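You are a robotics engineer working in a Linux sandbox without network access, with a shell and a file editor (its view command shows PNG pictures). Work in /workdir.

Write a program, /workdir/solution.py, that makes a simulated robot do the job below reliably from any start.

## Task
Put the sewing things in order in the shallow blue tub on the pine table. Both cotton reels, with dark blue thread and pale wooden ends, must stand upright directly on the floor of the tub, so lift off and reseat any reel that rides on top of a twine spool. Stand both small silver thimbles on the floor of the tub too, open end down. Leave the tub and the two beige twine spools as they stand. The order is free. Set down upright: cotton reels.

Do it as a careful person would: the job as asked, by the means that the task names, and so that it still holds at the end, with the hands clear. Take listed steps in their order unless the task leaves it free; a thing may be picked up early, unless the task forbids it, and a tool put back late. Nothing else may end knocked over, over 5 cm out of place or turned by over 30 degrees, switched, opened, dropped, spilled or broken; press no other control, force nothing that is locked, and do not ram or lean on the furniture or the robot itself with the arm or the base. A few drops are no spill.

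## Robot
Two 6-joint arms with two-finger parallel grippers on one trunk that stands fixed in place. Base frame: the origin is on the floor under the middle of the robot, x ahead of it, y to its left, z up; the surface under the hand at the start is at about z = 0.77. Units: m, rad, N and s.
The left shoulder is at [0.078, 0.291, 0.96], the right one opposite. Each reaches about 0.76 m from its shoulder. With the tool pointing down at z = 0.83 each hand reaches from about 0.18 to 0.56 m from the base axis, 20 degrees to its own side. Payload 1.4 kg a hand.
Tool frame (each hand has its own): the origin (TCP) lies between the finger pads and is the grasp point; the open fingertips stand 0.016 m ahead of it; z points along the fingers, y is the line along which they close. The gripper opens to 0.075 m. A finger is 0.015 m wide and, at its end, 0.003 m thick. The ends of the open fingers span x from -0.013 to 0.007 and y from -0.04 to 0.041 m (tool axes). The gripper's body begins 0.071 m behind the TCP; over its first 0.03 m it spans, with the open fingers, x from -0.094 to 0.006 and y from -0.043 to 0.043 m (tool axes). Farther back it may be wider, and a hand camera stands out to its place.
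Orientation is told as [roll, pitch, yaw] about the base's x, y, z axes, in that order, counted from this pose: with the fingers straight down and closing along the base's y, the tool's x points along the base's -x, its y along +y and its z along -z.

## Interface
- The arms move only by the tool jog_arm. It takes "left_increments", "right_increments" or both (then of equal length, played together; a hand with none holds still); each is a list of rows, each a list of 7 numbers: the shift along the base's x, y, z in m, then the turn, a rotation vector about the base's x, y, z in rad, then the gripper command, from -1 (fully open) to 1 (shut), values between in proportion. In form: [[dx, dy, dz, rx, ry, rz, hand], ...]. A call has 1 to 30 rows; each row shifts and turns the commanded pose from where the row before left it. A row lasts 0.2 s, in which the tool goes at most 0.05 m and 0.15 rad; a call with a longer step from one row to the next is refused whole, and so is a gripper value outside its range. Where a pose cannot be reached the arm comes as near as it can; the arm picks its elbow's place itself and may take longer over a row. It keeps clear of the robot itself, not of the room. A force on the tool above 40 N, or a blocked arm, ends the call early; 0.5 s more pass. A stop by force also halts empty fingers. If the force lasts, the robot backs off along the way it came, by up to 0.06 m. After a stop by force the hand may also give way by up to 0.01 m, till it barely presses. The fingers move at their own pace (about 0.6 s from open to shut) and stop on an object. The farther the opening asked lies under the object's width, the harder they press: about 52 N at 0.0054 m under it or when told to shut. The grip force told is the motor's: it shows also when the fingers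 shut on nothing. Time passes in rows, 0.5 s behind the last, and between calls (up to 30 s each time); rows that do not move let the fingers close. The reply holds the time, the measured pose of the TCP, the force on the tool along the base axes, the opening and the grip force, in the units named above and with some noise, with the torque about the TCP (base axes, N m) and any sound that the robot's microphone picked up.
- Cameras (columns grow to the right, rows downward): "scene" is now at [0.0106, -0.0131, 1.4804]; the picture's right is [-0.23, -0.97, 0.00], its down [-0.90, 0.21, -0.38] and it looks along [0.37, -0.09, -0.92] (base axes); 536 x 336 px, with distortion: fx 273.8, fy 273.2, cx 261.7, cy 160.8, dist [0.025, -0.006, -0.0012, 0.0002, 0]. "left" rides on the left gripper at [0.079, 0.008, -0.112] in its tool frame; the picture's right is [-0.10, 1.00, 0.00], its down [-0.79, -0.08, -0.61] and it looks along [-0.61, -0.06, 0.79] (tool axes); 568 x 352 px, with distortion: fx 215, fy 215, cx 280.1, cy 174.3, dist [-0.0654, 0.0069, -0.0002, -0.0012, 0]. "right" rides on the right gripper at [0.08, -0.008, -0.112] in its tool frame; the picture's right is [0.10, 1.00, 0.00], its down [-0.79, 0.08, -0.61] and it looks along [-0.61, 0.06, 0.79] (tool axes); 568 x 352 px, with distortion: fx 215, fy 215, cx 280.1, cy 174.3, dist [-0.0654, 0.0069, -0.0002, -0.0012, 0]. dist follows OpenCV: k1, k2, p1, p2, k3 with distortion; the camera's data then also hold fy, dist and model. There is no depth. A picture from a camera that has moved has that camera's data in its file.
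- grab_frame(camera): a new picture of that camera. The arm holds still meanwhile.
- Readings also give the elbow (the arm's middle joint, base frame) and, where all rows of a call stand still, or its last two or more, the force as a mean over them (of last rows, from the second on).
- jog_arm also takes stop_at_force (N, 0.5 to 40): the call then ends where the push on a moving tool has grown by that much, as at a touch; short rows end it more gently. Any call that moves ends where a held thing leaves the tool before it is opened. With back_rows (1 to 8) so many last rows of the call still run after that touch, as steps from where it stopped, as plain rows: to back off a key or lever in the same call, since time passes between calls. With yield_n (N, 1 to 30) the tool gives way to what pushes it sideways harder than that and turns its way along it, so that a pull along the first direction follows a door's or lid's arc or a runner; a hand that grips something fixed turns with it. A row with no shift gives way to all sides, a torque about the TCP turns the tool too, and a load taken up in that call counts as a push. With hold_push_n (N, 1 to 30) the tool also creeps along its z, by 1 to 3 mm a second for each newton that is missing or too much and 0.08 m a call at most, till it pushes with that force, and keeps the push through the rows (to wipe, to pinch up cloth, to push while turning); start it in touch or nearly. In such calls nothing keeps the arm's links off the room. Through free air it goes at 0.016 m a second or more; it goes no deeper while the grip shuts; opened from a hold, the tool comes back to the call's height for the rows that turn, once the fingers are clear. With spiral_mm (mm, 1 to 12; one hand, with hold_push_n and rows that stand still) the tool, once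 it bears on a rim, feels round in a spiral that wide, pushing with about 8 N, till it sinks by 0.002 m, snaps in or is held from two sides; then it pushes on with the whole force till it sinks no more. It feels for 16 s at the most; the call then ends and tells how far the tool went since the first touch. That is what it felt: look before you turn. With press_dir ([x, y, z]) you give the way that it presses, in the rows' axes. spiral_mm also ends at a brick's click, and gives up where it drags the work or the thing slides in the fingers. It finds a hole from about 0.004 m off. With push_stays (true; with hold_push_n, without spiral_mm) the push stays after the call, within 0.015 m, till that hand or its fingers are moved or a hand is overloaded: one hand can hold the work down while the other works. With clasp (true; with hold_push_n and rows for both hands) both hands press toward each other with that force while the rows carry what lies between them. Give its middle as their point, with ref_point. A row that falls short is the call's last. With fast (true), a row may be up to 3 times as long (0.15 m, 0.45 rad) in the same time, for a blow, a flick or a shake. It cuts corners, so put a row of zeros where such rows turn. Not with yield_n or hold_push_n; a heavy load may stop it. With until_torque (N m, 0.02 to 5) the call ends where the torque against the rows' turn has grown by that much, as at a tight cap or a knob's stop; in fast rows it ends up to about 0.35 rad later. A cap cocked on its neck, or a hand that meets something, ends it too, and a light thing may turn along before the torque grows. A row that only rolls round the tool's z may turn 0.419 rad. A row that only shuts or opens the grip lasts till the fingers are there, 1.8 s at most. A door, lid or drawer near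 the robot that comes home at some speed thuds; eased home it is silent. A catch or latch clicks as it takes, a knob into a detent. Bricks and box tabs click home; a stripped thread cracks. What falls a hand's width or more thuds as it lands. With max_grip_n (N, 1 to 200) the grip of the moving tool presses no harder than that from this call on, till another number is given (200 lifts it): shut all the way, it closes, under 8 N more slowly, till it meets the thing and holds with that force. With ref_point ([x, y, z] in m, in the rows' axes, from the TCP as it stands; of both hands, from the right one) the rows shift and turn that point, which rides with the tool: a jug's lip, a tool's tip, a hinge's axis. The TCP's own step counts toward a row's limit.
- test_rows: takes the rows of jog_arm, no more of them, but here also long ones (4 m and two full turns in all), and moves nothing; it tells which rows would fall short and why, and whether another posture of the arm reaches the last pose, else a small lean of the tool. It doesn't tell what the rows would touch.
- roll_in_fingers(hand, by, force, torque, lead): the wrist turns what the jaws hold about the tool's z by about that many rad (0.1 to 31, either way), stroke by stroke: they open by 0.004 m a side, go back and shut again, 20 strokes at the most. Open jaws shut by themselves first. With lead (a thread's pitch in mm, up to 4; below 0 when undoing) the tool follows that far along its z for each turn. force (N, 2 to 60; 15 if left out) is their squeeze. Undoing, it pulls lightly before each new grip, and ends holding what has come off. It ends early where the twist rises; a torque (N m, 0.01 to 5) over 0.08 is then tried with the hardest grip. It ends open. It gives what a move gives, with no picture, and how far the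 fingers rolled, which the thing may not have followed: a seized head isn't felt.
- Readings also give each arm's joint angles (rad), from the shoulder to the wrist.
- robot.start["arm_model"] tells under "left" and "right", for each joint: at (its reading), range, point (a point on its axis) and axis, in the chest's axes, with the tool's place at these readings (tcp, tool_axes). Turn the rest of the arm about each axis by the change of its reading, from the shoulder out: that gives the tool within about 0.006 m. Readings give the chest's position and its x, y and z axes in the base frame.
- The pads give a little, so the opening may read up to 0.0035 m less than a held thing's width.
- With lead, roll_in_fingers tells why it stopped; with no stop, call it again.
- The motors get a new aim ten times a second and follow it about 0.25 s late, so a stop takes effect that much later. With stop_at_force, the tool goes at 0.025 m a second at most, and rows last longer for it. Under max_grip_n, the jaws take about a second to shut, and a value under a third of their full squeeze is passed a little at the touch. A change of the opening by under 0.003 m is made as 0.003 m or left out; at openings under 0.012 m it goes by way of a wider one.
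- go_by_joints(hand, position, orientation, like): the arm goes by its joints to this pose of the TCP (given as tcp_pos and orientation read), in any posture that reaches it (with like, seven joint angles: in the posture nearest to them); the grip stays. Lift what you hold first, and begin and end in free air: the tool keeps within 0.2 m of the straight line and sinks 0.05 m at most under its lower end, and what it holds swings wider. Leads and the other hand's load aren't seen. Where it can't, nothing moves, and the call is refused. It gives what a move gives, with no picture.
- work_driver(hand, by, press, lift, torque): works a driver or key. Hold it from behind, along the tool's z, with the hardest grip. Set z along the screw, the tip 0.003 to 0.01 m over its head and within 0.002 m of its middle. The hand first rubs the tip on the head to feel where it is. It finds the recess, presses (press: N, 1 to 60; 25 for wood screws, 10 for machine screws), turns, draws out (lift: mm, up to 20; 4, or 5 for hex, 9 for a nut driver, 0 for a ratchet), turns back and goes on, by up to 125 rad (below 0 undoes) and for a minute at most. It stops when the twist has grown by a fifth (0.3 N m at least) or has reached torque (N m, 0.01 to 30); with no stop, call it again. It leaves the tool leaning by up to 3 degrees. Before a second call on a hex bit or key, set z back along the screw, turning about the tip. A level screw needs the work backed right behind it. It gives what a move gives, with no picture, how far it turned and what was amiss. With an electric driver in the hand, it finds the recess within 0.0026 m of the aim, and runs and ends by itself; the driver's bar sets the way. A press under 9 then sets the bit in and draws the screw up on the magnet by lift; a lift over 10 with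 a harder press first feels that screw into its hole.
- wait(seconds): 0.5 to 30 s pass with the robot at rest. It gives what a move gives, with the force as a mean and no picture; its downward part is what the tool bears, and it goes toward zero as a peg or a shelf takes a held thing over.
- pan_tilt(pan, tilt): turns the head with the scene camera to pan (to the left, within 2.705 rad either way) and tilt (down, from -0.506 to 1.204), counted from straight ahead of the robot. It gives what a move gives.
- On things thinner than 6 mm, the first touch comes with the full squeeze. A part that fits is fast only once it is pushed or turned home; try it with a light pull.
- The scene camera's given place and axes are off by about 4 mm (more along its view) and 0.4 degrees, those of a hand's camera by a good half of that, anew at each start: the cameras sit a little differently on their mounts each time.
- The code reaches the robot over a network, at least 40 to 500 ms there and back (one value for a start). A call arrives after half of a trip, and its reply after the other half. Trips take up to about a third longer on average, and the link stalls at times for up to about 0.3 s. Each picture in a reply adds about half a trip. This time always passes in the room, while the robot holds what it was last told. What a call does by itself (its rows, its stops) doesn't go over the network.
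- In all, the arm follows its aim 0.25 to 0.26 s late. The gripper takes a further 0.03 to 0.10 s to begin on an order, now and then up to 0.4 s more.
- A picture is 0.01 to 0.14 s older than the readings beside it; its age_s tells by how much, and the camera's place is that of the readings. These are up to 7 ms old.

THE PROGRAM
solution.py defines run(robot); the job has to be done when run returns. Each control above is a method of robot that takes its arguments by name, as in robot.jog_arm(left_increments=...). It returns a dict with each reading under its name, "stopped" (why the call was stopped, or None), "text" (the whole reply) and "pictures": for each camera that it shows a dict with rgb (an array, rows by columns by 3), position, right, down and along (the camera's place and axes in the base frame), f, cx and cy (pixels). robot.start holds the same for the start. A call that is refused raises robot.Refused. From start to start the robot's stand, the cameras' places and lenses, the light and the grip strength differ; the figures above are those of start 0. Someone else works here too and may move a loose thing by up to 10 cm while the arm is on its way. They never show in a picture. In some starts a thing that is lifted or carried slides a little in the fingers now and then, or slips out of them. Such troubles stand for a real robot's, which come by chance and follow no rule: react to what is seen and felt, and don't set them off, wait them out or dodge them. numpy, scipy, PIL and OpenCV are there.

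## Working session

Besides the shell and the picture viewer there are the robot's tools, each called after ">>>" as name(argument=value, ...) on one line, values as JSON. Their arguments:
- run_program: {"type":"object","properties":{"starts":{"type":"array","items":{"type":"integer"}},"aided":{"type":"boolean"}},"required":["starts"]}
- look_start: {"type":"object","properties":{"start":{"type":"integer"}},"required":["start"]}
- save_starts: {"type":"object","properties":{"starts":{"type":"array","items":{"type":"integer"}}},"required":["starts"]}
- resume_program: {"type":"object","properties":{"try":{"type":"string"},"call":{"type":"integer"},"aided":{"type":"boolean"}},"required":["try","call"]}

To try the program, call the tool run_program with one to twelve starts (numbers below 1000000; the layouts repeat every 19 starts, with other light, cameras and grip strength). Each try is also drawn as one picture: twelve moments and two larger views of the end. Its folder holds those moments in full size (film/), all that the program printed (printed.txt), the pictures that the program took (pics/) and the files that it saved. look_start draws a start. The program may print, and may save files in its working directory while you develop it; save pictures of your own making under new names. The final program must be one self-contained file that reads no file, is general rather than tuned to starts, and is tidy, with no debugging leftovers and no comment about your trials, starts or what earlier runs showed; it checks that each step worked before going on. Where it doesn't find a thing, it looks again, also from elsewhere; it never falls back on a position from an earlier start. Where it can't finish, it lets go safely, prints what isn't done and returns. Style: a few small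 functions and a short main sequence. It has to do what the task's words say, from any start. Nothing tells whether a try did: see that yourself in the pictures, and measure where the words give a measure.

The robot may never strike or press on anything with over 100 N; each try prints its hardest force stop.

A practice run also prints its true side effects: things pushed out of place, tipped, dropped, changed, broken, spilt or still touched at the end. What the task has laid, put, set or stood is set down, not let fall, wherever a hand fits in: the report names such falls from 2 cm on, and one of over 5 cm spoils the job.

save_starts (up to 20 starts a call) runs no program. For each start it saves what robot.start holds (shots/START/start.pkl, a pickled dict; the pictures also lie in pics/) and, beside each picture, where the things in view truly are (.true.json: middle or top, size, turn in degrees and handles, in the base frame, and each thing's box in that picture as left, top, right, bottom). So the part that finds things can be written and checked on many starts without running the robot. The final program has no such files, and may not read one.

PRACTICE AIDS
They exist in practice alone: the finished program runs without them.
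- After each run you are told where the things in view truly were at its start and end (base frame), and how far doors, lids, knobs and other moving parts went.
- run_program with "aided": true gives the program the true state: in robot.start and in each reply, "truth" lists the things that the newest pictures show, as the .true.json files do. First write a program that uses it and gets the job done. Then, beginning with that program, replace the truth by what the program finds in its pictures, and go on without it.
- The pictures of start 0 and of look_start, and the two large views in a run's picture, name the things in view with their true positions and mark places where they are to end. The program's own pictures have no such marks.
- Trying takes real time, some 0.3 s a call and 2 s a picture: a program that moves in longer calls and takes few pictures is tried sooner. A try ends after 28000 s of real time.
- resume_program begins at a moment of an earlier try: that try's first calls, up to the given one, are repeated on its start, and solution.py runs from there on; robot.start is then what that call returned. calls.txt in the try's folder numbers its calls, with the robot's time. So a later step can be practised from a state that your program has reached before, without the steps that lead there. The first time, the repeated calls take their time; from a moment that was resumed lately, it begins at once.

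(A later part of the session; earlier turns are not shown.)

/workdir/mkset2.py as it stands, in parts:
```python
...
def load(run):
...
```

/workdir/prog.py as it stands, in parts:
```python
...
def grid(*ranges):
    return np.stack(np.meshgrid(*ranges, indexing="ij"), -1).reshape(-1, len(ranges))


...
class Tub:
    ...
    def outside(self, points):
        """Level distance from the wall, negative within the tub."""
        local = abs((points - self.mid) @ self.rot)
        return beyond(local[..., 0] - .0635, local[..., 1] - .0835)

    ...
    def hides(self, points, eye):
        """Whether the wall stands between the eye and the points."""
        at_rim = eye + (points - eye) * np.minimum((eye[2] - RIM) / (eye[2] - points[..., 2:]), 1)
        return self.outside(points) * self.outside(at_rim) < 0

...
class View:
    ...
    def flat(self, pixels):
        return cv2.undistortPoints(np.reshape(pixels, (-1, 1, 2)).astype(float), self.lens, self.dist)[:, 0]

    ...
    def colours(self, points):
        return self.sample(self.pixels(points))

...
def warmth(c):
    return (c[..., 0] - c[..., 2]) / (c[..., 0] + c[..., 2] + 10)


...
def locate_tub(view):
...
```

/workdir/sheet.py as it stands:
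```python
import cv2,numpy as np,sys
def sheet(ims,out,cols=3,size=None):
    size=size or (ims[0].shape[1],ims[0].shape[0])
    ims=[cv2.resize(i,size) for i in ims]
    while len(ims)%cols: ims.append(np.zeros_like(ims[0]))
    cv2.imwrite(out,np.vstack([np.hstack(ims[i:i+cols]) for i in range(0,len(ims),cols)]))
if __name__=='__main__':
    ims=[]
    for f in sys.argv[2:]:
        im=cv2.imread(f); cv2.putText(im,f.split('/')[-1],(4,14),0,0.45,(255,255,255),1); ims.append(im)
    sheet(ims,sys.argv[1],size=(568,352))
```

```bash
cd /workdir && for f in t22.py ev.py mkset2.py stats.py showfit.py pics.py; do echo "=== $f"; cat $f; done; ls runs
```

```text
=== t22.py
import pickle,numpy as np,sys,glob,copy
import prog as P
np.set_printoptions(suppress=True,precision=1,linewidth=200)
K={k.name:k for k in(P.REEL,P.THIMBLE,P.SPOOL)}
def mkview(pic,r,arm,t):
    v=P.View(pic); v.eye,v.axes=r['eye'],r['axes']; v.tub=P.Tub([*t['mid'][:2],np.arctan2(t['rot'][1,0],t['rot'][0,0])])
    for side in (1,-1):
        sec=arm['pos']+P.finger_sections(arm['gap'],side)@arm['rot'].T
        for pair in zip(sec,sec[1:]): v.hide(np.vstack(pair))
    return v
def picks(pattern):
  for run in sorted(glob.glob(pattern)):
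    L=pickle.load(open(run+'/log.pkl','rb')); pend=None; call=0; looks=[]
    for n,kw,r in L:
        if n not in('note','start'): call+=1
        if n=='grab_frame':
            pic=r['pictures'][kw['camera']]; T=[t for t in r['truth'] if 'centre' in t]
            for t in r['truth']:
                if 'tub' in t['name']: top=np.array(t.get('top') or t['centre'])*[1,1,0]
        if n!='note': continue
        nm=kw['name'];A=kw['args']
        if nm=='locate_tub': off=r['mid']-top
        if nm=='look': looks.append((pic,r,*A))
        if nm=='refine': seen=r
        if nm=='pick_up': pend=dict(load=r,looks=looks[-3:],seen=seen,call=call,run=run)
        if nm=='check_hold' and pend:
            a=A[0]; h=min((x for x in T if x['name']==r['kind']),key=lambda x:np.linalg.norm(np.array(x['centre'])-a['pos']),default=None)
            if h: yield dict(pend,true=(np.array(h['centre'])+off-a['pos'])@a['rot'],hover=looks[-1],tilt=h.get('tilt',0))
            pend=None
if __name__=='__main__':
  D=list(picks('runs/01[01]_*')); pickle.dump(D,open('picks.pkl','wb'))
  res={'c':[],'t':[]}
  for d in D:
    k=K[d['seen']['kind']]; V=[mkview(*l) for l in d['looks']]; arm=d['looks'][-1][2]; c=d['seen']['centre']; e0=(d['load']['centre']-d['true'])
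    def solve(V,c,axis):
        s=P.unit(c-V[-1].eye); B=np.array([P.unit(np.cross(s,P.UP)),P.unit(np.cross(s,np.cross(s,P.UP))),s*5])
        x,_=P.climb(lambda x:P.rate(V,k,c+x@B,axis),np.zeros(3),(.001,.0004,.00015)); return x@B
    eB=e0+solve(V[-1:],c,P.UP)@arm['rot']
    W=[]
    for v,l in zip(V,d['looks']):
        a=l[2]; R=P.turn(arm['error'][3:])@P.turn(-a['error'][3:]); w=copy.copy(v); w.eye=a['pos']-a['error'][:3]+arm['error'][:3]+R@(v.eye-a['pos']); w.axes=R@v.axes; W.append(w)
    eC=e0+solve(W,c,P.UP)@arm['rot']
    h=d['hover']; a=h[2]; eD=e0+solve([mkview(*h)],a['pos']+a['rot']@d['load']['centre'],a['rot']@d['load']['axis'])@a['rot']
    res[k.name[0]].append(np.r_[e0[::2],eB[::2],eC[::2],eD[::2]]*1e3)
  for k,r in res.items():
    r=np.array(r); print(k,'median',np.median(r,0),'std',r.std(0)); print(r[np.argsort(-np.abs(r).max(1))[:12]])
=== ev.py
import pickle,numpy as np,sys,time,itertools,warnings
import prog as P
np.set_printoptions(suppress=True,precision=3,linewidth=220)
def view(d):
    v=P.View(d['pic']); v.eye,v.axes=d['eye'],d['axes']; h=np.unpackbits(d['hidden'])[:v.rgb[...,0].size].reshape(v.rgb.shape[:2]); v.rgb[h>0]=np.nan; v.fits=d['fits']; v.tub=P.Tub(d['tub']); return v
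def pose(t): return 'up' if t.axis[2]>.9 else 'inv' if t.axis[2]<-.9 else 'lie'
def tpose(t): return 'up' if t.get('tilt',0)<30 else 'inv' if t['tilt']>150 else 'lie'
def target(d):
    a=d['rot']@P.unit(np.array([-.31,0,.95])); return d['eye']+a*(.785-d['eye'][2])/a[2]
def groups(run):
    S=[d for d in pickle.load(open(run+'/set.pkl','rb')) if d['gap']>.07]
    for r,g in itertools.groupby(S,lambda d:d['round']):
        g=list(g); tub=P.Tub(g[0]['tub']); truth={}
        for d in g:
            for t in d['truth']: truth[t['name'],tuple(np.round(t['centre'],3))]=t
        cl=[]
        for d in g:
            p=target(d); p=tub.mid+[0,0,.785] if np.linalg.norm((p-tub.mid)[:2])<.045 else p
            for c in cl:
                if np.linalg.norm(c[0]-p)<.035: c[1].append(d); break
            else: cl.append((p,[d]))
        for p,ds in cl: yield r,tub,p,ds,list(truth.values())
def judge(C,truth,p,reach):
    out=[];used=set()
    for t in truth:
        c=np.array(t['centre'])
        if abs(c-p)[:2].max()>reach-.005: continue
        near=[k for k in C if np.linalg.norm(k.centre-c)<.85*(k.kind.radius+t['size'][0]/2)]
        good=[k for k in near if k.kind.name==t['name'] and pose(k)==tpose(t) and np.linalg.norm(k.centre-c)<.007]
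        bad=[k for k in near if not(k.kind.name==t['name'] and pose(k)==tpose(t))]
        used|={id(k) for k in near}
        g=max(good,key=lambda k:k.score,default=None); b=max(bad,key=lambda k:k.score,default=None)
        out.append('%s-%s %.2f%s'%(t['name'].split()[-1][:4],tpose(t),g.score if g else 0,' (%s-%s %.2f)'%(b.kind.name.split()[-1][:4],pose(b),b.score) if b else ''))
    rest=P.distinct([k for k in C if id(k) not in used])[:2]
    return ' | '.join(out)+'  FALSE '+' '.join('%s-%s %.2f %s'%(k.kind.name.split()[-1][:4],pose(k),k.score,(k.centre*1000).astype(int)) for k in rest)
if __name__=='__main__':
  for run in sys.argv[1:]:
    for r,tub,p,ds,truth in groups(run):
        if len(ds)<2: continue
        big=np.linalg.norm((p-tub.mid)[:2])<.01; reach=.11 if big else .05
        t0=time.time(); C=list(P.candidates([view(d) for d in ds],tub,p,reach))
        print(run[-8:],r,len(ds),sum(d['fits'] for d in ds),'%.0fs'%(time.time()-t0),judge(C,truth,p,reach),flush=True)
=== mkset2.py
"""every hand picture of the given runs, with fitted camera (in the true tub's frame) and truth"""
import pickle,numpy as np,sys
import prog as P
class Rep:
    def __init__(s,start): s.start=start
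    def grab_frame(s,camera): return s.cur
def load(run):
    L=pickle.load(open(run+'/log.pkl','rb')); rob=Rep(L[0][2]); arms={s:P.Arm(rob,s) for s in('left','right')}
    call=0;out=[];rnd=0;known={}
    for n,kw,r in L:
        if n not in('note','start'): call+=1
        if n=='jog_arm': arms['left' if 'left_increments' in kw else 'right'].read(r)
        if n!='grab_frame': continue
        cam=kw['camera']
        for t in r['truth']:
            if 'tub' in t['name']: tub=P.Tub([*(t.get('top') or t['centre'])[:2],np.radians(t['yaw']-90)])
        if cam=='scene': rnd+=1; continue
        rob.cur=r; a=arms[cam]; v=a.look(tub)
        out.append(dict(run=run,call=call,round=rnd,cam=cam,pic=r['pictures'][cam],eye=v.eye,axes=v.axes,fits=v.fits,hidden=np.packbits(np.isnan(v.rgb[...,0])),tub=[*tub.mid[:2],np.arctan2(tub.rot[1,0],tub.rot[0,0])],
            truth=[t for t in r['truth'] if 'centre' in t and t['name'] in('cotton reel','thimble','twine spool')],gap=a.gap,pos=a.pos,rot=a.rot))
    return out
if __name__=='__main__':
    for run in sys.argv[1:]: pickle.dump(load(run),open(run+'/set.pkl','wb'))
=== stats.py
import pickle,numpy as np,sys,glob,collections,os
def pose(ax): return 'up' if ax[2]>.9 else 'inv' if ax[2]<-.9 else 'lie'
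for run in sorted(sum([glob.glob(a) for a in sys.argv[1:]],[]),key=lambda r:(r.split('_')[0],int(r.split('start')[1]))):
    if not os.path.exists(run+'/log.pkl'): continue
    L=pickle.load(open(run+'/log.pkl','rb')); low={};false=[];ref=[];tilt=[];gaps=[];nofit=looks=rounds=0;first={};nudge=0;stops=[];T=[];off=np.zeros(3);top=None;rel=[];moved=[];goal=None;perr=[];lastref=None;call=0
    for n,kw,r in L:
        if n not in('note','start'): call+=1
        if n in('grab_frame','start') and 'truth' in r:
            T=[t for t in r['truth'] if 'centre' in t]
            for t in r['truth']:
                if 'tub' in t['name']: top=np.array(t.get('top') or t['centre'])*[1,1,0]; nudge=max(nudge,np.linalg.norm(top-first.setdefault('tub',top)))
            for t in T:
                if t['name']=='twine spool':
                    c=np.array(t['centre']); k=c[0]>top[0] if top is not None else None
                    if k is not None: nudge=max(nudge,np.linalg.norm(c-first.setdefault(k,c)))
        if n=='jog_arm':
            time=r['time_s']
            if r['stopped'] or 'out of reach' in r['text']: stops.append((call,str(r['stopped'])[:40]))
        if n!='note': continue
        nm=kw['name'];A=kw['args']
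        if nm=='locate_tub':
            rounds+=1
            if r and top is not None: off=r['mid']-top
        def err(t):
            same=[np.array(x['centre'])-(t['centre']-off) for x in T if x['name']==t['kind']]
            return min(map(np.linalg.norm,same),default=1)
        if nm=='find':
            for t in r:
                k=t['kind'].split()[-1][:2]+('T' if abs((t['centre']-off-top)[0])<.064 and abs((t['centre']-off-top)[1])<.084 else '')
                if err(t)<.008 and pose(t['axis'])=='up': low[k]=min(low.get(k,1),t['score'])
                else: false.append('%d:%s-%s%.2f'%(call,k,pose(t['axis']),t['score']))
        if nm=='look': looks+=1; nofit+=not r['fits']
        if nm=='refine':
            lastref=r
            if err(r)<.012: ref.append(r['score']/A[1]['score'])
            else: moved.append('%.2f'%(r['score']/A[1]['score']))
        if nm=='pick_up': gaps.append(A and kw['args'][0]['thing']['kind'][0])
        if nm=='check_hold':
            h=min((x for x in T if x['name']==A[1]['kind']),key=lambda x:np.linalg.norm(np.array(x['centre'])-A[0]['pos']),default=None)
            if h:
                c=A[0]['pos']+A[0]['rot']@r['centre']-off; ax=A[0]['rot']@r['axis']
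                tilt.append(h.get('tilt',0)); perr.append(np.array(h['centre'])-c)
    perr=np.array(perr+[[0,0,0]])
    print(run[5:],'r%d %ds'%(rounds,time),' '.join('%s%.2f'%(k,low[k]) for k in sorted(low)),'ref%.2f'%min(ref+[9]),'nofit%d/%d'%(nofit,looks),'tilt%d'%max(tilt+[0]),'xy%.0f z%.0f..%.0f'%(np.linalg.norm(perr[:,:2],axis=1).max()*1e3,perr[:,2].min()*1e3,perr[:,2].max()*1e3),'nudge%.0f'%(nudge*1e3),'moved',*moved,'F',*false[:6],*stops)
=== showfit.py
import pickle,numpy as np,sys,cv2
import prog as P
from sheet import sheet
ims=[]
def looks(run):
    L=pickle.load(open(run+'/log.pkl','rb')); call=0; out={}
    for n,kw,r in L:
        if n not in('note','start'): call+=1
        if n=='grab_frame': pic=r['pictures'][kw['camera']]
        if n=='note' and kw['name']=='look': out[call]=(pic,r,kw['args'])
    return out
if __name__=='__main__':
  for a in sys.argv[1:]:
    if a.startswith('runs'): F=looks(a); continue
    pic,r,(arm,t)=F[int(a)]; v=P.View(pic); v.eye,v.axes=r['eye'],r['axes']; tub=P.Tub([*t['mid'][:2],np.arctan2(t['rot'][1,0],t['rot'][0,0])])
    for side in (1,-1):
        sec=arm['pos']+P.finger_sections(arm['gap'],side)@arm['rot'].T
        for pair in zip(sec,sec[1:]): v.hide(np.vstack(pair))
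    e=P.tub_edge(v,tub.mid,.05); im=cv2.resize(pic['rgb'][:,:,::-1],None,fx=1.4,fy=1.4)
    c=tub.corners()
    for ringpts in (c[:24],c[24:]):
        q=np.vstack([np.linspace(p,n,12) for p,n in zip(ringpts,np.roll(ringpts,-1,0))]); cv2.polylines(im,[np.int32((v.pixels(q)*1.4+.2)*8)],True,(0,255,0),1,cv2.LINE_AA,3)
    for u in v.pixels(v.eye+np.c_[e,np.ones(len(e))]@v.axes.T) if len(e) else []: cv2.circle(im,tuple(np.int32(u*1.4+.7)),1,(0,0,255),-1)
    cv2.putText(im,a,(4,14),0,0.5,(255,255,255),1); ims.append(im)
  sheet(ims,'view/a.png',cols=2)
=== pics.py
import pickle,numpy as np,sys,cv2
from sheet import sheet
def frames(run):
    L=pickle.load(open(run+'/log.pkl','rb')); call=0; out={}
    for n,kw,r in L:
        if n not in('note','start'): call+=1
        if n=='grab_frame': out[call]=r['pictures'][kw['camera']]['rgb'][:,:,::-1].copy()
    return out
if __name__=='__main__':
    ims=[];F=None;z=1
    for a in sys.argv[1:]:
        if a.startswith('runs'): F=frames(a)
        elif a.startswith('z'): z=float(a[1:])
        else:
            im=F[int(a)]
            if z>1:
                h,w=im.shape[:2]; im=cv2.resize(im[10:10+int(h/z),int(w/2-w/z/2):int(w/2+w/z/2)],(800,496),interpolation=cv2.INTER_CUBIC)
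            cv2.putText(im,a,(4,14),0,0.5,(255,255,255),1); ims.append(im)
    sheet(ims,'view/a.png',cols=2 if z>1 else 3)
002_start0
003_start2
004_start2
005_start3
006_start0
007_start1
007_start10
007_start11
007_start12
007_start2
007_start3
007_start4
007_start5
007_start6
007_start7
007_start8
007_start9
008_start0
008_start7
009_start0
009_start5
009_start7
010_start0
010_start10
010_start12
010_start13
010_start14
010_start7
011_start15
011_start16
011_start17
011_start18
011_start19
011_start20
011_start21
011_start22
011_start23
011_start24
011_start25
011_start26
```

```bash
cd /workdir && cat story.py; cat t17.py; cat t21.py
```

```text
import pickle,numpy as np,sys
np.set_printoptions(suppress=True,precision=3,linewidth=220)
L=pickle.load(open(sys.argv[1]+'/log.pkl','rb'))
a,b=(int(sys.argv[2]),int(sys.argv[3])) if len(sys.argv)>3 else (0,99999)
jogs='j' in sys.argv[-1]
truth={};off=np.zeros(3);call=0;T=[];top=None;last=set()
def f(v,k=1000): return '('+','.join('%d'%round(x*k) for x in v)+')'
def th(t):
    ax=t['axis']; pose='up' if ax[2]>.9 else 'inv' if ax[2]<-.9 else 'lie%d'%np.degrees(np.arctan2(ax[1],ax[0]))
    c=t['centre']-off; same=[np.array(x['centre'])-c for x in T if x['name']==t['kind']]
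    d=min(same,key=np.linalg.norm) if same else np.ones(3)
    tag=f(-d) if np.linalg.norm(d)<.012 else 'FALSE'+f(c)
    return '%s %s %.2f %s'%(t['kind'].split()[-1][:4],pose,t['score'],tag)
def att(R):
    return 'h%d l%d'%(np.degrees(np.arctan2(-R[0,1],R[1,1])),np.degrees(np.arcsin(np.cross(R[:,1],[0,0,1])@R[:,2])))
for i,(n,kw,r) in enumerate(L):
    if n not in('note','start'): call+=1
    show=a<=call<=b
    if n in('grab_frame','start') and 'truth' in r:
        T=[t for t in r['truth'] if 'centre' in t]; tops=[t for t in r['truth'] if 'top' in t and 'tub' in t['name']]
        if tops: top=np.array(tops[0]['top'])
        cur=[(t['name'][:8],f(t['centre']),t.get('tilt')) for t in T if t['name'] in('cotton reel','thimble','twine spool','tablet tub')]
        new=[c for c in cur if c not in last]; last|=set(cur)
        if new and show and n!='start': print(call,'   TRUTH',new)
    if n=='jog_arm' and show:
        s='left' if 'left_increments' in kw else 'right'
        if jogs or r['stopped']: print(call,'  jog',s[0],r['time_s'],f(r[s+'_tcp_pos']),np.array(r[s+'_orientation']),'elb',r[s+'_joint angles'][3],'gap',r[s+'_finger_gap'],r['stopped'] or '')
    if n!='note': continue
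    nm=kw['name'];A=kw['args']
    if nm=='locate_tub' and r: off=r['mid']-top*[1,1,0] if top is not None else off
    if not show: continue
    if nm=='locate_tub': print(call,'== ROUND tub off',f(off) if r else None)
    if nm=='table_spots': print(call,'spots',[f(s[:2]-off[:2]) for s in r])
    if nm=='find': print(call,'find %.1fs'%kw['cpu'],''.join('+' if v['fits'] else '-' for v in A[0]),' | '.join(th(t) for t in r))
    if nm=='best_grip': print(call,'grip %.1fs'%kw['cpu'],th(A[1]),r and (r['arm'],att(r['rot']),round(r['merit'],4)))
    if nm=='best_goal': print(call,'goal',r['spot'] is not None and (f(r['spot']-off),att(r['rot']),round(r['merit'],4)))
    if nm=='refine': print(call,'  refine','fit' if A[0][0]['fits'] else 'NOFIT',th(r))
    if nm=='look' and jogs: print(call,'  look',r['fits'],f(A[0]['error'][:3]),np.degrees(A[0]['error'][3:]).round(1),'true tcp',f(A[0]['pos']-off))
    if nm=='pick_up': print(call,'  held',f(r['centre']),r['axis'])
    if nm=='check_hold': print(call,'  hold','fit' if A[2]['fits'] else 'NOFIT',f(r['centre']-A[1]['centre']),round(np.degrees(np.arccos(min(1,r['axis']@A[1]['axis'])))),'gap',A[0]['gap'])
import pickle,numpy as np,cv2,time
from prog import *
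import kin
np.set_printoptions(suppress=True,precision=3,linewidth=200)
S=pickle.load(open('set1.pkl','rb'))
for d in S:
    if d['cam']=='scene':
        v=View(d['pic']); tub=locate_tub(v)
        if not tub: print('NO TUB',d['run'],d['i']); continue
        sp=table_spots(v,tub); T=[np.array(t['centre']) for t in d['truth'] if t['name'] in('thimble','cotton reel') and t['foot_top_z'][0]<.772]
        off=tub.mid-d['mid']
        e=[min([np.linalg.norm((s-off-t)[:2]) for t in T]+[1]) for s in sp]
        if d['i']<10 or len(sp)!=len(T) or max(e+[0])>.02: print(d['run'],d['i'],off*1000,np.degrees(np.arcsin(tub.rot[1,0])).round(1),len(T),np.array(e),[s[:2] for s,x in zip(sp,e) if x>.02])
class R: start=pickle.load(open('shots/0/start.pkl','rb'))
a=Arm(R,'right')
rng=np.random.default_rng(0)
for k in range(8):
    p=np.array([rng.uniform(.3,.5),rng.uniform(-.2,.05),.82]); rot=attitude(rng.uniform(-.5,1.5),rng.uniform(-.3,.7)); q,e=kin.ik('right',p,rot)
    print(np.array(a.joints(p,rot)),'|',np.array([np.pi/2-q[1],q[2]-.24,q[3],q[5]]),round(e,4))
import pickle,numpy as np,sys,glob
rows=[]
for run in sorted(glob.glob('runs/01[01]_*')):
    L=pickle.load(open(run+'/log.pkl','rb')); over={'left':[],'right':[]}; pend=None; call=0; looks=[]
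    for n,kw,r in L:
        if n not in('note','start'): call+=1
        if n=='grab_frame':
            T=[t for t in r['truth'] if 'centre' in t]
            for t in r['truth']:
                if 'tub' in t['name']: top=np.array(t.get('top') or t['centre'])*[1,1,0]
        if n=='jog_arm': last=r
        if n!='note': continue
        nm=kw['name'];A=kw['args']
        if nm=='locate_tub': off=r['mid']-top; over={'left':[],'right':[]}
        if nm=='look':
            looks.append(A[0])
            if len(over[A[0]['side']])<2: over[A[0]['side']].append(A[0]['error'])
        if nm=='pick_up': pend=dict(load=r,look=looks[-1],elb=last[looks[-1]['side']+'_joint angles'][3],call=call)
        if nm=='check_hold' and pend:
            a=A[0]; h=min((x for x in T if x['name']==r['kind']),key=lambda x:np.linalg.norm(np.array(x['centre'])-a['pos']),default=None)
            if h:
                e=np.array(h['centre'])+off-(a['pos']+a['rot']@pend['load']['centre']); et=e@a['rot']
                o=np.mean(over[a['side']],0); p=pend['look']
                rows.append((r['kind'][0],a['side'][0],*(p['pos']-top)[:2],pend['elb'],o[2],p['error'][2],a['error'][2],e[2],p['error'][2]-e[2],et[0],et[1],run[5:],pend['call']))
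            pend=None
rows.sort(key=lambda r:(r[0],r[1],round(r[3],1),r[4]))
for r in rows: print('%s %s (%.2f,%.2f) elb %.1f | over %.0f pick %.0f hover %.0f | dz %.0f implied %.0f | tool x %.0f y %.0f'%(*r[:5],*[x*1e3 for x in r[5:12]]),*r[12:])
```

```bash
cd /workdir && cat > t23.py <<'EOF'
import pickle,numpy as np,glob,cv2,sys
import prog as P
from scipy.ndimage import maximum_filter, percentile_filter
np.set_printoptions(suppress=True,precision=2,linewidth=200)
def scenes(run):
    L=pickle.load(open(run+'/log.pkl','rb')); call=0
    for n,kw,r in L:
        if n not in('note','start'): call+=1
        if n=='grab_frame' and kw['camera']=='scene': yield call,r
if __name__=='__main__':
  S=[]
  for run in sorted(glob.glob('runs/0[01][0-9]_*')):
    try: sc=list(scenes(run))
    except Exception as e: continue
    for call,r in sc: S.append((run,call,r['pictures']['scene'],r.get('truth')))
  pickle.dump(S,open('scenes.pkl','wb')); print(len(S))
  seen=set()
  for run,call,pic,truth in S:
    if run in seen or not truth: continue
    seen.add(run)
    view=P.View(pic); tub=P.locate_tub(view)
    if not tub: print(run,'no tub'); continue
    top=np.array([t for t in truth if 'tub' in t['name']][0]['top']); off=(tub.mid-top)*[1,1,0]
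    xs, ys = np.arange(-.24, .24, .003), np.arange(-.34, .34, .003)
    points = (tub.mid + P.grid(xs, ys, [P.TABLE + .012])).reshape(len(xs), len(ys), 3)
    warm = np.nan_to_num(P.warmth(view.colours(points)))
    circle = abs(np.hypot(*np.mgrid[-9:10, -9:10]) - 9) < .5
    wood = percentile_filter(warm, 25, footprint=circle)
    depth = wood - cv2.GaussianBlur(warm, (0, 0), 1)
    out=[]; mask=(tub.outside(points)>.008)&~tub.hides(points,view.eye)&(wood>.3)
    for t in truth:
        if t['name'] in('thimble','cotton reel') and 'centre' in t and tub.outside(np.array(t['centre'])+off)>0:
            d=np.linalg.norm((points-np.array(t['centre'])-off)[...,:2],axis=-1); near=d<.012
            i=np.argmax(np.where(near,depth,-9)); out.append('%s d%.2f w%.2f'%(t['name'][:2],depth.flat[i],wood.flat[i])); mask&=d>.025
    print(run[5:],*out,'| false %.3f'%depth[mask].max(),'wood',np.median(wood[tub.outside(points)<.1]).round(2),sep='  ')
EOF
python t23.py; python pics.py runs/011_start22 $(python - <<'EOF'
from t23 import scenes
print(*[c for c,_ in scenes('runs/011_start22')][:6])
EOF
)
```

```text
213
006_start0  co d0.35 w0.42  th d0.20 w0.40  th d0.18 w0.40  | false 0.046  wood  0.38
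007_start1  co d0.16 w0.47  th d0.17 w0.39  th d0.15 w0.41  | false 0.022  wood  0.39
007_start10  co d0.22 w0.44  th d0.14 w0.39  th d0.12 w0.39  | false 0.036  wood  0.37
007_start11  co d0.16 w0.44  th d0.12 w0.37  th d0.11 w0.37  | false 0.030  wood  0.35
007_start12  co d0.22 w0.48  th d0.18 w0.44  th d0.17 w0.45  | false 0.031  wood  0.43
007_start2  co d0.28 w0.46  th d0.17 w0.41  th d0.17 w0.41  | false 0.055  wood  0.39
007_start3  co d0.27 w0.46  th d0.16 w0.43  th d0.18 w0.42  | false 0.045  wood  0.41
007_start4  co d0.24 w0.43  th d0.19 w0.40  th d0.17 w0.40  | false 0.046  wood  0.38
007_start5  co d0.20 w0.51  th d0.16 w0.43  th d0.18 w0.44  | false 0.057  wood  0.42
007_start6  co d0.33 w0.48  th d0.19 w0.44  th d0.19 w0.43  | false 0.080  wood  0.43
007_start7  co d0.17 w0.50  th d0.12 w0.41  th d0.10 w0.42  | false 0.056  wood  0.39
007_start8  co d0.32 w0.44  th d0.20 w0.43  th d0.20 w0.42  | false 0.054  wood  0.4
007_start9  co d0.21 w0.47  th d0.18 w0.41  th d0.14 w0.43  | false 0.055  wood  0.41
008_start0  co d0.36 w0.43  th d0.20 w0.39  th d0.18 w0.40  | false 0.047  wood  0.38
008_start7  co d0.17 w0.50  th d0.13 w0.42  th d0.08 w0.42  | false 0.051  wood  0.39
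009_start0  co d0.36 w0.43  th d0.20 w0.39  th d0.18 w0.40  | false 0.047  wood  0.38
009_start5  co d0.19 w0.52  th d0.17 w0.43  th d0.18 w0.45  | false 0.049  wood  0.42
009_start7  co d0.17 w0.50  th d0.11 w0.42  th d0.07 w0.42  | false 0.053  wood  0.39
010_start0  co d0.36 w0.43  th d0.20 w0.39  th d0.18 w0.40  | false 0.047  wood  0.38
010_start10  co d0.26 w0.44  th d0.17 w0.39  th d0.13 w0.39  | false 0.042  wood  0.37
010_start12  co d0.22 w0.48  th d0.16 w0.44  th d0.15 w0.45  | false 0.029  wood  0.43
010_start13  co d0.22 w0.46  th d0.17 w0.38  th d0.19 w0.40  | false 0.063  wood  0.38
010_start14  co d0.36 w0.45  th d0.18 w0.40  th d0.16 w0.40  | false 0.050  wood  0.38
010_start7  co d0.17 w0.50  th d0.13 w0.42  th d0.08 w0.42  | false 0.051  wood  0.39
011_start15  co d0.27 w0.49  th d0.17 w0.44  th d0.17 w0.44  | false 0.039  wood  0.42
011_start16  co d0.25 w0.44  th d0.17 w0.39  th d0.11 w0.39  | false 0.058  wood  0.37
011_start17  co d0.24 w0.49  th d0.17 w0.44  th d0.16 w0.44  | false 0.044  wood  0.43
011_start18  co d0.15 w0.49  th d0.11 w0.40  th d0.13 w0.43  | false 0.043  wood  0.4
011_start19  co d0.20 w0.40  th d0.16 w0.39  th d0.15 w0.38  | false 0.027  wood  0.35
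011_start20  co d0.17 w0.52  th d0.13 w0.43  th d0.15 w0.44  | false 0.040  wood  0.42
011_start21  co d0.21 w0.46  th d0.14 w0.41  th d0.11 w0.41  | false 0.050  wood  0.4
011_start22  co d0.17 w0.40  th d0.08 w0.29  th d0.09 w0.29  | false 0.037  wood  0.28
011_start23  co d0.14 w0.45  th d0.09 w0.37  th d0.09 w0.39  | false 0.031  wood  0.36
011_start24  co d0.15 w0.49  th d0.13 w0.41  th d0.13 w0.43  | false 0.029  wood  0.41
011_start25  co d0.22 w0.48  th d0.15 w0.43  th d0.15 w0.42  | false 0.051  wood  0.41
011_start26  co d0.34 w0.48  th d0.19 w0.45  th d0.17 w0.44  | false 0.069  wood  0.43
```

View /workdir/view/a.png

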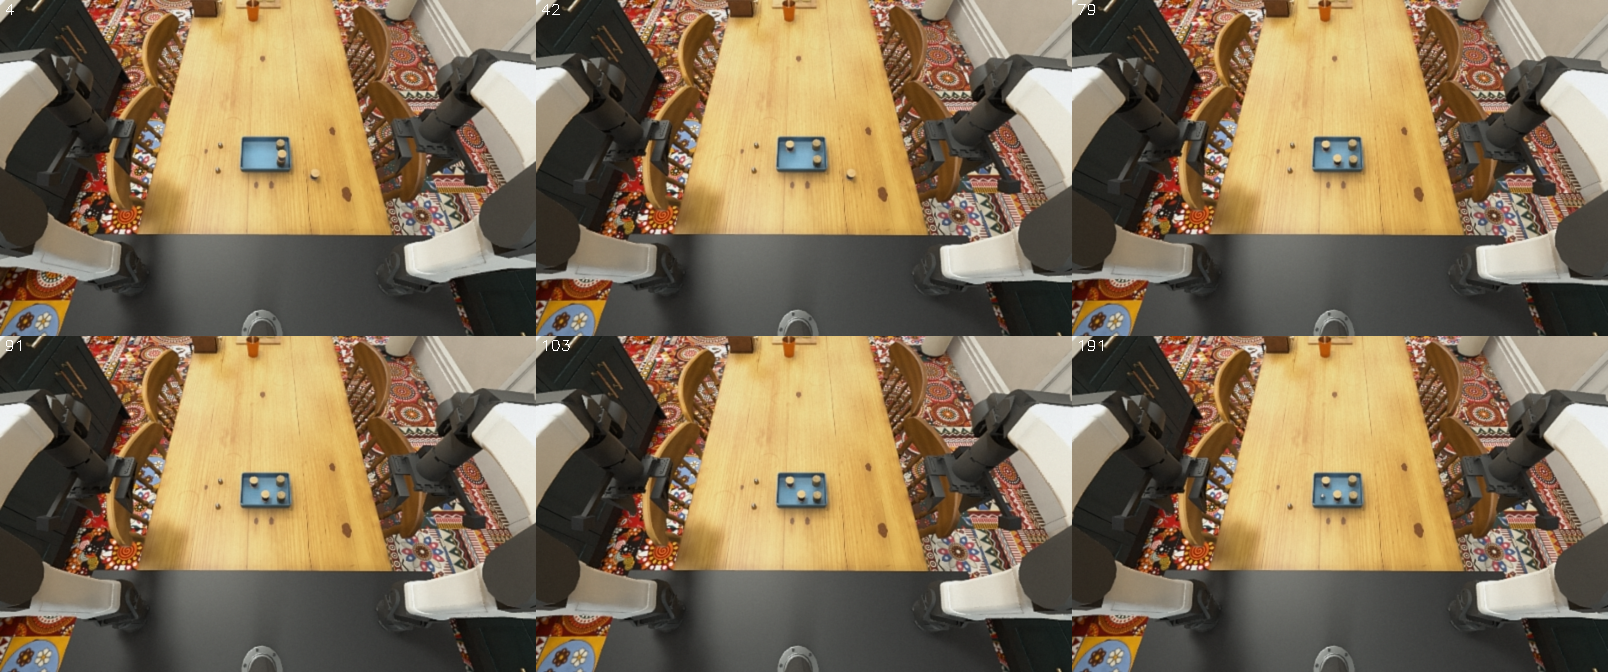

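```bash
cd /workdir && cat > t24.py <<'EOF'
import pickle,numpy as np,glob,os,warnings
import prog as P
warnings.simplefilter('ignore')
np.set_printoptions(suppress=True,precision=2,linewidth=200)
for d in sorted(glob.glob('shots/*'),key=lambda s:int(s.split('/')[1])):
    s=pickle.load(open(d+'/start.pkl','rb')); out=[]
    for cam in('scene','left','right'):
        v=P.View(s['pictures'][cam]); pts=P.grid(np.arange(.3,.7,.01),np.arange(-.25,.25,.01),[P.TABLE])
        c=v.colours(pts[None])[0]; w=P.warmth(c); ok=np.isfinite(w)&(w>.1)&(c[:,0]>90)
        b=np.isfinite(w)&(w<0)&(c[:,2]>80)
        out.append('%s %s w%.2f tub %.2f'%(cam[0],np.median(c[ok],0).round().astype(int),np.median(w[ok]),np.median(w[b]) if b.any() else 9))
    print(d[6:],*out,sep=' | ')
EOF
python t24.py
```

```text
0 | s [196 154  84] w0.39 tub -0.17 | l [232 175  92] w0.42 tub -0.11 | r [201 145  70] w0.44 tub -0.14
1 | s [186 139  76] w0.40 tub -0.15 | l [182 138  75] w0.40 tub -0.22 | r [182 137  71] w0.40 tub -0.18
2 | s [192 138  72] w0.42 tub -0.15 | l [212 155  78] w0.42 tub -0.22 | r [184 131  65] w0.45 tub -0.22
3 | s [185 137  73] w0.41 tub -0.15 | l [202 149  75] w0.44 tub -0.04 | r [249 183  90] w0.44 tub -0.03
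4 | s [238 177  89] w0.43 tub -0.13 | l [205 148  66] w0.49 tub -0.19 | r [194 140  67] w0.46 tub -0.18
5 | s [250 182  93] w0.43 tub -0.09 | l [216 166  86] w0.41 tub -0.20 | r [228 167  81] w0.45 tub -0.11
6 | s [209 152  71] w0.47 tub -0.15 | l [197 143  74] w0.44 tub -0.20 | r [218 155  72] w0.48 tub -0.19
7 | s [233 167  91] w0.42 tub -0.08 | l [244 174  89] w0.44 tub -0.17 | r [247 186  97] w0.41 tub -0.13
8 | s [180 136  72] w0.41 tub -0.17 | l [187 141  63] w0.47 tub -0.20 | r [182 141  72] w0.40 tub -0.18
9 | s [204 155  81] w0.42 tub -0.13 | l [224 160  72] w0.47 tub -0.18 | r [174 130  61] w0.45 tub -0.13
10 | s [226 166  91] w0.39 tub -0.14 | l [226 172  88] w0.39 tub -0.23 | r [198 153  83] w0.38 tub -0.16
11 | s [191 146  84] w0.37 tub -0.16 | l [228 166  77] w0.47 tub -0.19 | r [184 139  72] w0.40 tub -0.14
12 | s [174 126  64] w0.44 tub -0.12 | l [202 137  64] w0.48 tub -0.14 | r [196 140  68] w0.44 tub -0.12
13 | s [203 149  83] w0.41 tub -0.18 | l [234 173  83] w0.43 tub -0.21 | r [254 211 116] w0.34 tub -0.13
14 | s [180 137  73] w0.40 tub -0.18 | l [185 134  62] w0.46 tub -0.21 | r [192 138  70] w0.43 tub -0.13
15 | s [206 150  79] w0.43 tub -0.12 | l [223 161  80] w0.46 tub -0.18 | r [231 176  87] w0.42 tub -0.03
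16 | s [215 166  91] w0.39 tub -0.16 | l [205 149  73] w0.45 tub -0.16 | r [225 161  80] w0.44 tub -0.11
17 | s [197 143  74] w0.44 tub -0.10 | l [238 169  85] w0.45 tub -0.15 | r [223 152  71] w0.47 tub -0.06
18 | s [212 156  82] w0.43 tub -0.13 | l [190 130  52] w0.53 tub -0.18 | r [197 141  69] w0.46 tub -0.11
```

>>> save_starts(starts=[100,101,102,103,104,105,106,107,108,109,110,111,112,113,114,115,116,117,118,119])

```text
shots/100: start.pkl, pics/000_scene.true.json, pics/000_right.true.json, pics/000_left.true.json
shots/101: start.pkl, pics/000_scene.true.json, pics/000_right.true.json, pics/000_left.true.json
shots/102: start.pkl, pics/000_scene.true.json, pics/000_right.true.json, pics/000_left.true.json
shots/103: start.pkl, pics/000_scene.true.json, pics/000_right.true.json, pics/000_left.true.json
shots/104: start.pkl, pics/000_scene.true.json, pics/000_right.true.json, pics/000_left.true.json
shots/105: start.pkl, pics/000_scene.true.json, pics/000_right.true.json, pics/000_left.true.json
shots/106: start.pkl, pics/000_scene.true.json, pics/000_right.true.json, pics/000_left.true.json
shots/107: start.pkl, pics/000_scene.true.json, pics/000_right.true.json, pics/000_left.true.json
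shots/108: start.pkl, pics/000_scene.true.json, pics/000_right.true.json, pics/000_left.true.json
shots/109: start.pkl, pics/000_scene.true.json, pics/000_right.true.json, pics/000_left.true.json
shots/110: start.pkl, pics/000_scene.true.json, pics/000_right.true.json, pics/000_left.true.json
shots/111: start.pkl, pics/000_scene.true.json, pics/000_right.true.json, pics/000_left.true.json
shots/112: start.pkl, pics/000_scene.true.json, pics/000_right.true.json, pics/000_left.true.json
shots/113: start.pkl, pics/000_scene.true.json, pics/000_right.true.json, pics/000_left.true.json
shots/114: start.pkl, pics/000_scene.true.json, pics/000_right.true.json, pics/000_left.true.json
shots/115: start.pkl, pics/000_scene.true.json, pics/000_right.true.json, pics/000_left.true.json
shots/116: start.pkl, pics/000_scene.true.json, pics/000_right.true.json, pics/000_left.true.json
shots/117: start.pkl, pics/000_scene.true.json, pics/000_right.true.json, pics/000_left.true.json
shots/118: start.pkl, pics/000_scene.true.json, pics/000_right.true.json, pics/000_left.true.json
shots/119: start.pkl, pics/000_scene.true.json, pics/000_right.true.json, pics/000_left.true.json
```

>>> save_starts(starts=[120,121,122,123,124,125,126,127,128,129,130,131,132,133,134,135,136,137,138,139])

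```text
shots/120: start.pkl, pics/000_scene.true.json, pics/000_right.true.json, pics/000_left.true.json
shots/121: start.pkl, pics/000_scene.true.json, pics/000_right.true.json, pics/000_left.true.json
shots/122: start.pkl, pics/000_scene.true.json, pics/000_right.true.json, pics/000_left.true.json
shots/123: start.pkl, pics/000_scene.true.json, pics/000_right.true.json, pics/000_left.true.json
shots/124: start.pkl, pics/000_scene.true.json, pics/000_right.true.json, pics/000_left.true.json
shots/125: start.pkl, pics/000_scene.true.json, pics/000_right.true.json, pics/000_left.true.json
shots/126: start.pkl, pics/000_scene.true.json, pics/000_right.true.json, pics/000_left.true.json
shots/127: start.pkl, pics/000_scene.true.json, pics/000_right.true.json, pics/000_left.true.json
shots/128: start.pkl, pics/000_scene.true.json, pics/000_right.true.json, pics/000_left.true.json
shots/129: start.pkl, pics/000_scene.true.json, pics/000_right.true.json, pics/000_left.true.json
shots/130: start.pkl, pics/000_scene.true.json, pics/000_right.true.json, pics/000_left.true.json
shots/131: start.pkl, pics/000_scene.true.json, pics/000_right.true.json, pics/000_left.true.json
shots/132: start.pkl, pics/000_scene.true.json, pics/000_right.true.json, pics/000_left.true.json
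shots/133: start.pkl, pics/000_scene.true.json, pics/000_right.true.json, pics/000_left.true.json
shots/134: start.pkl, pics/000_scene.true.json, pics/000_right.true.json, pics/000_left.true.json
shots/135: start.pkl, pics/000_scene.true.json, pics/000_right.true.json, pics/000_left.true.json
shots/136: start.pkl, pics/000_scene.true.json, pics/000_right.true.json, pics/000_left.true.json
shots/137: start.pkl, pics/000_scene.true.json, pics/000_right.true.json, pics/000_left.true.json
shots/138: start.pkl, pics/000_scene.true.json, pics/000_right.true.json, pics/000_left.true.json
shots/139: start.pkl, pics/000_scene.true.json, pics/000_right.true.json, pics/000_left.true.json
```

>>> save_starts(starts=[140,141,142,143,144,145,146,147,148,149,150,151,152,153,154,155,156,157,158,159])

```text
shots/140: start.pkl, pics/000_scene.true.json, pics/000_right.true.json, pics/000_left.true.json
shots/141: start.pkl, pics/000_scene.true.json, pics/000_right.true.json, pics/000_left.true.json
shots/142: start.pkl, pics/000_scene.true.json, pics/000_right.true.json, pics/000_left.true.json
shots/143: start.pkl, pics/000_scene.true.json, pics/000_right.true.json, pics/000_left.true.json
shots/144: start.pkl, pics/000_scene.true.json, pics/000_right.true.json, pics/000_left.true.json
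shots/145: start.pkl, pics/000_scene.true.json, pics/000_right.true.json, pics/000_left.true.json
shots/146: start.pkl, pics/000_scene.true.json, pics/000_right.true.json, pics/000_left.true.json
shots/147: start.pkl, pics/000_scene.true.json, pics/000_right.true.json, pics/000_left.true.json
shots/148: start.pkl, pics/000_scene.true.json, pics/000_right.true.json, pics/000_left.true.json
shots/149: start.pkl, pics/000_scene.true.json, pics/000_right.true.json, pics/000_left.true.json
shots/150: start.pkl, pics/000_scene.true.json, pics/000_right.true.json, pics/000_left.true.json
shots/151: start.pkl, pics/000_scene.true.json, pics/000_right.true.json, pics/000_left.true.json
shots/152: start.pkl, pics/000_scene.true.json, pics/000_right.true.json, pics/000_left.true.json
shots/153: start.pkl, pics/000_scene.true.json, pics/000_right.true.json, pics/000_left.true.json
shots/154: start.pkl, pics/000_scene.true.json, pics/000_right.true.json, pics/000_left.true.json
shots/155: start.pkl, pics/000_scene.true.json, pics/000_right.true.json, pics/000_left.true.json
shots/156: start.pkl, pics/000_scene.true.json, pics/000_right.true.json, pics/000_left.true.json
shots/157: start.pkl, pics/000_scene.true.json, pics/000_right.true.json, pics/000_left.true.json
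shots/158: start.pkl, pics/000_scene.true.json, pics/000_right.true.json, pics/000_left.true.json
shots/159: start.pkl, pics/000_scene.true.json, pics/000_right.true.json, pics/000_left.true.json
```

```bash
cd /workdir && cat > t24.py <<'EOF'
import pickle,numpy as np,glob,os,warnings,cv2
import prog as P
from sheet import sheet
warnings.simplefilter('ignore')
np.set_printoptions(suppress=True,precision=2,linewidth=200)
R=[]
for d in sorted(glob.glob('shots/*'),key=lambda s:int(s.split('/')[1])):
    s=pickle.load(open(d+'/start.pkl','rb'))
    for cam in('scene','left','right'):
        v=P.View(s['pictures'][cam]); pts=P.grid(np.arange(.3,.7,.01),np.arange(-.25,.25,.01),[P.TABLE])
        c=v.colours(pts[None])[0]; w=P.warmth(c); ok=np.isfinite(w)&(w>.1)&(c[:,0]>90)
        b=np.isfinite(w)&(w<0)&(c[:,2]>80)
        R.append((int(d[6:]),cam,np.median(c[ok],0),np.median(w[ok]),np.median(w[b]) if b.any() else 9,s['pictures'][cam]['rgb']))
ims=[]
for cams in(('scene',),('left','right')):
    r=sorted([x for x in R if x[1] in cams],key=lambda x:x[3])
    print(cams,np.percentile([x[3] for x in r],[0,2,5,10,50,90,100]))
    for x in r[:5]+r[-2:]: print('  ',x[0],x[1],x[2].round(),'%.2f %.2f'%x[3:5])
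    for x in r[:2]+r[-1:]:
        im=x[5][:,:,::-1].copy(); cv2.putText(im,'%d %s'%x[:2],(4,14),0,.5,(255,255,255),1); ims.append(cv2.resize(im,(536,336)))
    r=sorted(r,key=lambda x:x[2].sum()); print(' darkest',[(x[0],x[1],x[2].round()) for x in r[:3]])
sheet(ims,'view/a.png',cols=3)
EOF
python t24.py
```

```text
('scene',) [0.35 0.36 0.36 0.37 0.42 0.46 0.48]
   121 scene [220. 169. 104.] 0.35 -0.19
   127 scene [237. 185. 109.] 0.35 -0.15
   111 scene [225. 174.  99.] 0.36 -0.16
   152 scene [234. 184. 101.] 0.36 -0.15
   134 scene [251. 192. 110.] 0.36 -0.14
   103 scene [239. 167.  80.] 0.47 -0.08
   133 scene [219. 157.  71.] 0.48 -0.11
 darkest [(140, 'scene', array([159., 114.,  56.], dtype=float32)), (114, 'scene', array([166., 124.,  61.], dtype=float32)), (109, 'scene', array([174., 127.,  63.], dtype=float32))]
('left', 'right') [0.33 0.37 0.38 0.4  0.44 0.48 0.54]
   134 left [254. 208. 123.] 0.33 -0.16
   13 right [254. 211. 116.] 0.34 -0.13
   152 left [242. 184. 100.] 0.36 -0.22
   119 left [253. 198. 112.] 0.37 -0.20
   105 left [207. 166.  93.] 0.37 -0.23
   18 left [190. 130.  52.] 0.53 -0.18
   133 left [220. 152.  61.] 0.54 -0.14
 darkest [(124, 'left', array([163., 110.,  50.], dtype=float32)), (140, 'right', array([171., 123.,  56.], dtype=float32)), (155, 'right', array([174., 123.,  57.], dtype=float32))]
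```

View /workdir/view/a.png

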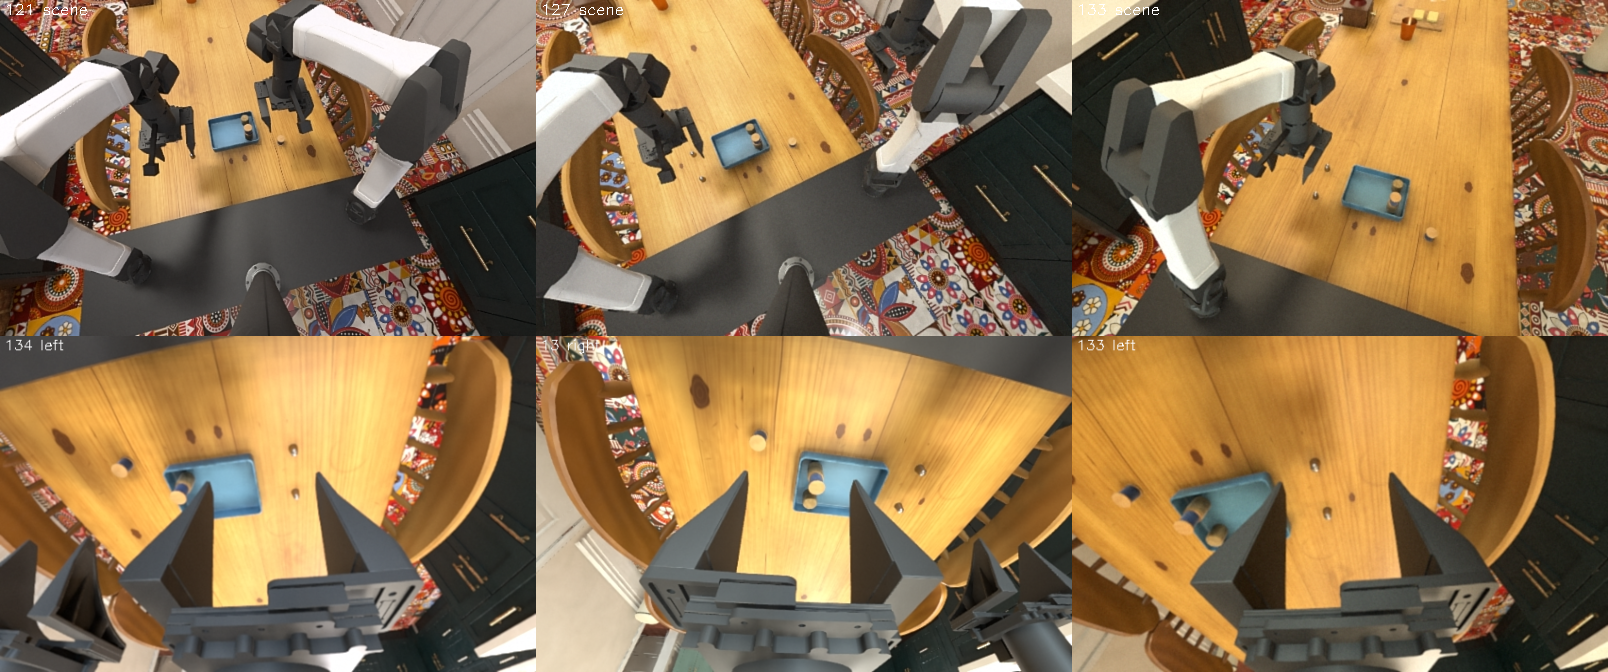

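```bash
cd /workdir && ls runs/011_start17 runs/010_start7 | head -30; (python mkset2.py runs/011_start1{5,6,7,8,9} runs/011_start20 & python mkset2.py runs/011_start2{1,2,3,4,5,6}; wait); for r in runs/010_start{0,7,10,12,13,14}; do [ -f $r/set.pkl ] || python mkset2.py $r; done; cat ft2.py; cat crops.py
```

```text
runs/010_start7:
calls.txt
film
film.png
log.pkl
pics
printed.txt
solution.py

runs/011_start17:
calls.txt
film
film.png
log.pkl
pics
printed.txt
solution.py
import pickle,numpy as np,collections
from prog import *
np.set_printoptions(suppress=True,precision=2,linewidth=220)
R=pickle.load(open('rec.pkl','rb')); G=collections.defaultdict(list)
for r in R: G[r['cls']].append(r)
pc=lambda x:np.percentile(x,[3,15,50,85,97])
for c in sorted(G):
    g=G[c]; b,t,s=(np.array([r[k] for r in g]) for k in('body','top','beside')); a=np.median(s,1)
    print(c,len(g),'outline',pc([r['outline'] for r in g]))
    if c[0]!='thimble':
        print('   topmin',pc(warmth(t).min(1)),'top-bodymax',pc(warmth(t).mean(1)-warmth(b).max(1)),'purple',pc(purple(b.mean(1))),'bodywarm',pc(warmth(b.mean(1))),'\n   purple-around',pc(purple(b.mean(1))-purple(a)),'body/around',pc(b.mean((1,2))/a.mean(1)),'body/top',pc(b.mean((1,2))/t.mean((1,2))))
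    else:
        rows=b.reshape(len(b),-1,3,3); st=(rows**4).mean(2)**.25; cap=t.mean(1)
        print('   capwarm',pc(warmth(cap)),'d',pc(warmth(cap)-warmth(a)),'cap/body',pc(cap.min(-1)/(b.min(-1).mean(1)+5)),'cap/around',pc(cap.min(-1)/(a.min(-1)+5)))
        print('   sidewarm',pc(warmth(st.mean(1))),'dmin',pc(abs(warmth(st)-warmth(a)[:,None]).min(1)),'side/around',pc(st.min(-1).min(1)/(a.min(-1)+5)),'lum body/around',pc(b.mean((1,2))/a.mean(1)))
import pickle,numpy as np,cv2,sys
from sheet import sheet
def proj(d,P):
    p=d['pic'];K=np.array([[p['f'],0,p['cx']],[0,p['fy'],p['cy']],[0,0,1.]])
    C=(np.reshape(P,(-1,3))-d['eye'])@d['axes']
    return cv2.projectPoints(C,np.zeros(3),np.zeros(3),K,np.array(p['dist'],float))[0][:,0],C[:,2]
def crop(d,P,half=.025,size=120,gain=1):
    (u,),(z,)=proj(d,P); h=half*d['pic']['f']/z; s=size/2/h
    if not(5<u[0]<d['pic']['rgb'].shape[1]-5 and 5<u[1]<d['pic']['rgb'].shape[0]-5): return None
    M=np.array([[s,0,size/2-s*u[0]],[0,s,size/2-s*u[1]]])
    return np.clip(cv2.warpAffine(d['pic']['rgb'][:,:,::-1].copy(),M,(size,size),flags=cv2.INTER_CUBIC)*float(gain),0,255).astype(np.uint8)
if __name__=='__main__':
    S=pickle.load(open('set1.pkl','rb')); rng=np.random.default_rng(0)
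    a=[];b=[];c=[];e=[]
    for d in S:
        for t in d['truth']:
            if t['name']=='thimble' and t['foot_top_z'][0]<.776:
                inside=t['foot_top_z'][0]>.772
                if d['cam']!='scene' and d['gap']<.02 and np.linalg.norm(d['pos']-t['centre'])<.03: continue
                im=crop(d,t['centre'])
                if im is not None: ((c,e) if d['cam']=='scene' else (a,b))[inside].append(im)
    pick=lambda l,n:[l[i] for i in np.linspace(0,len(l)-1,n).astype(int)]
    sheet(pick(a,36)+pick(b,48)+pick(c,24)+pick(e,24),'view/a.png',cols=12)
```

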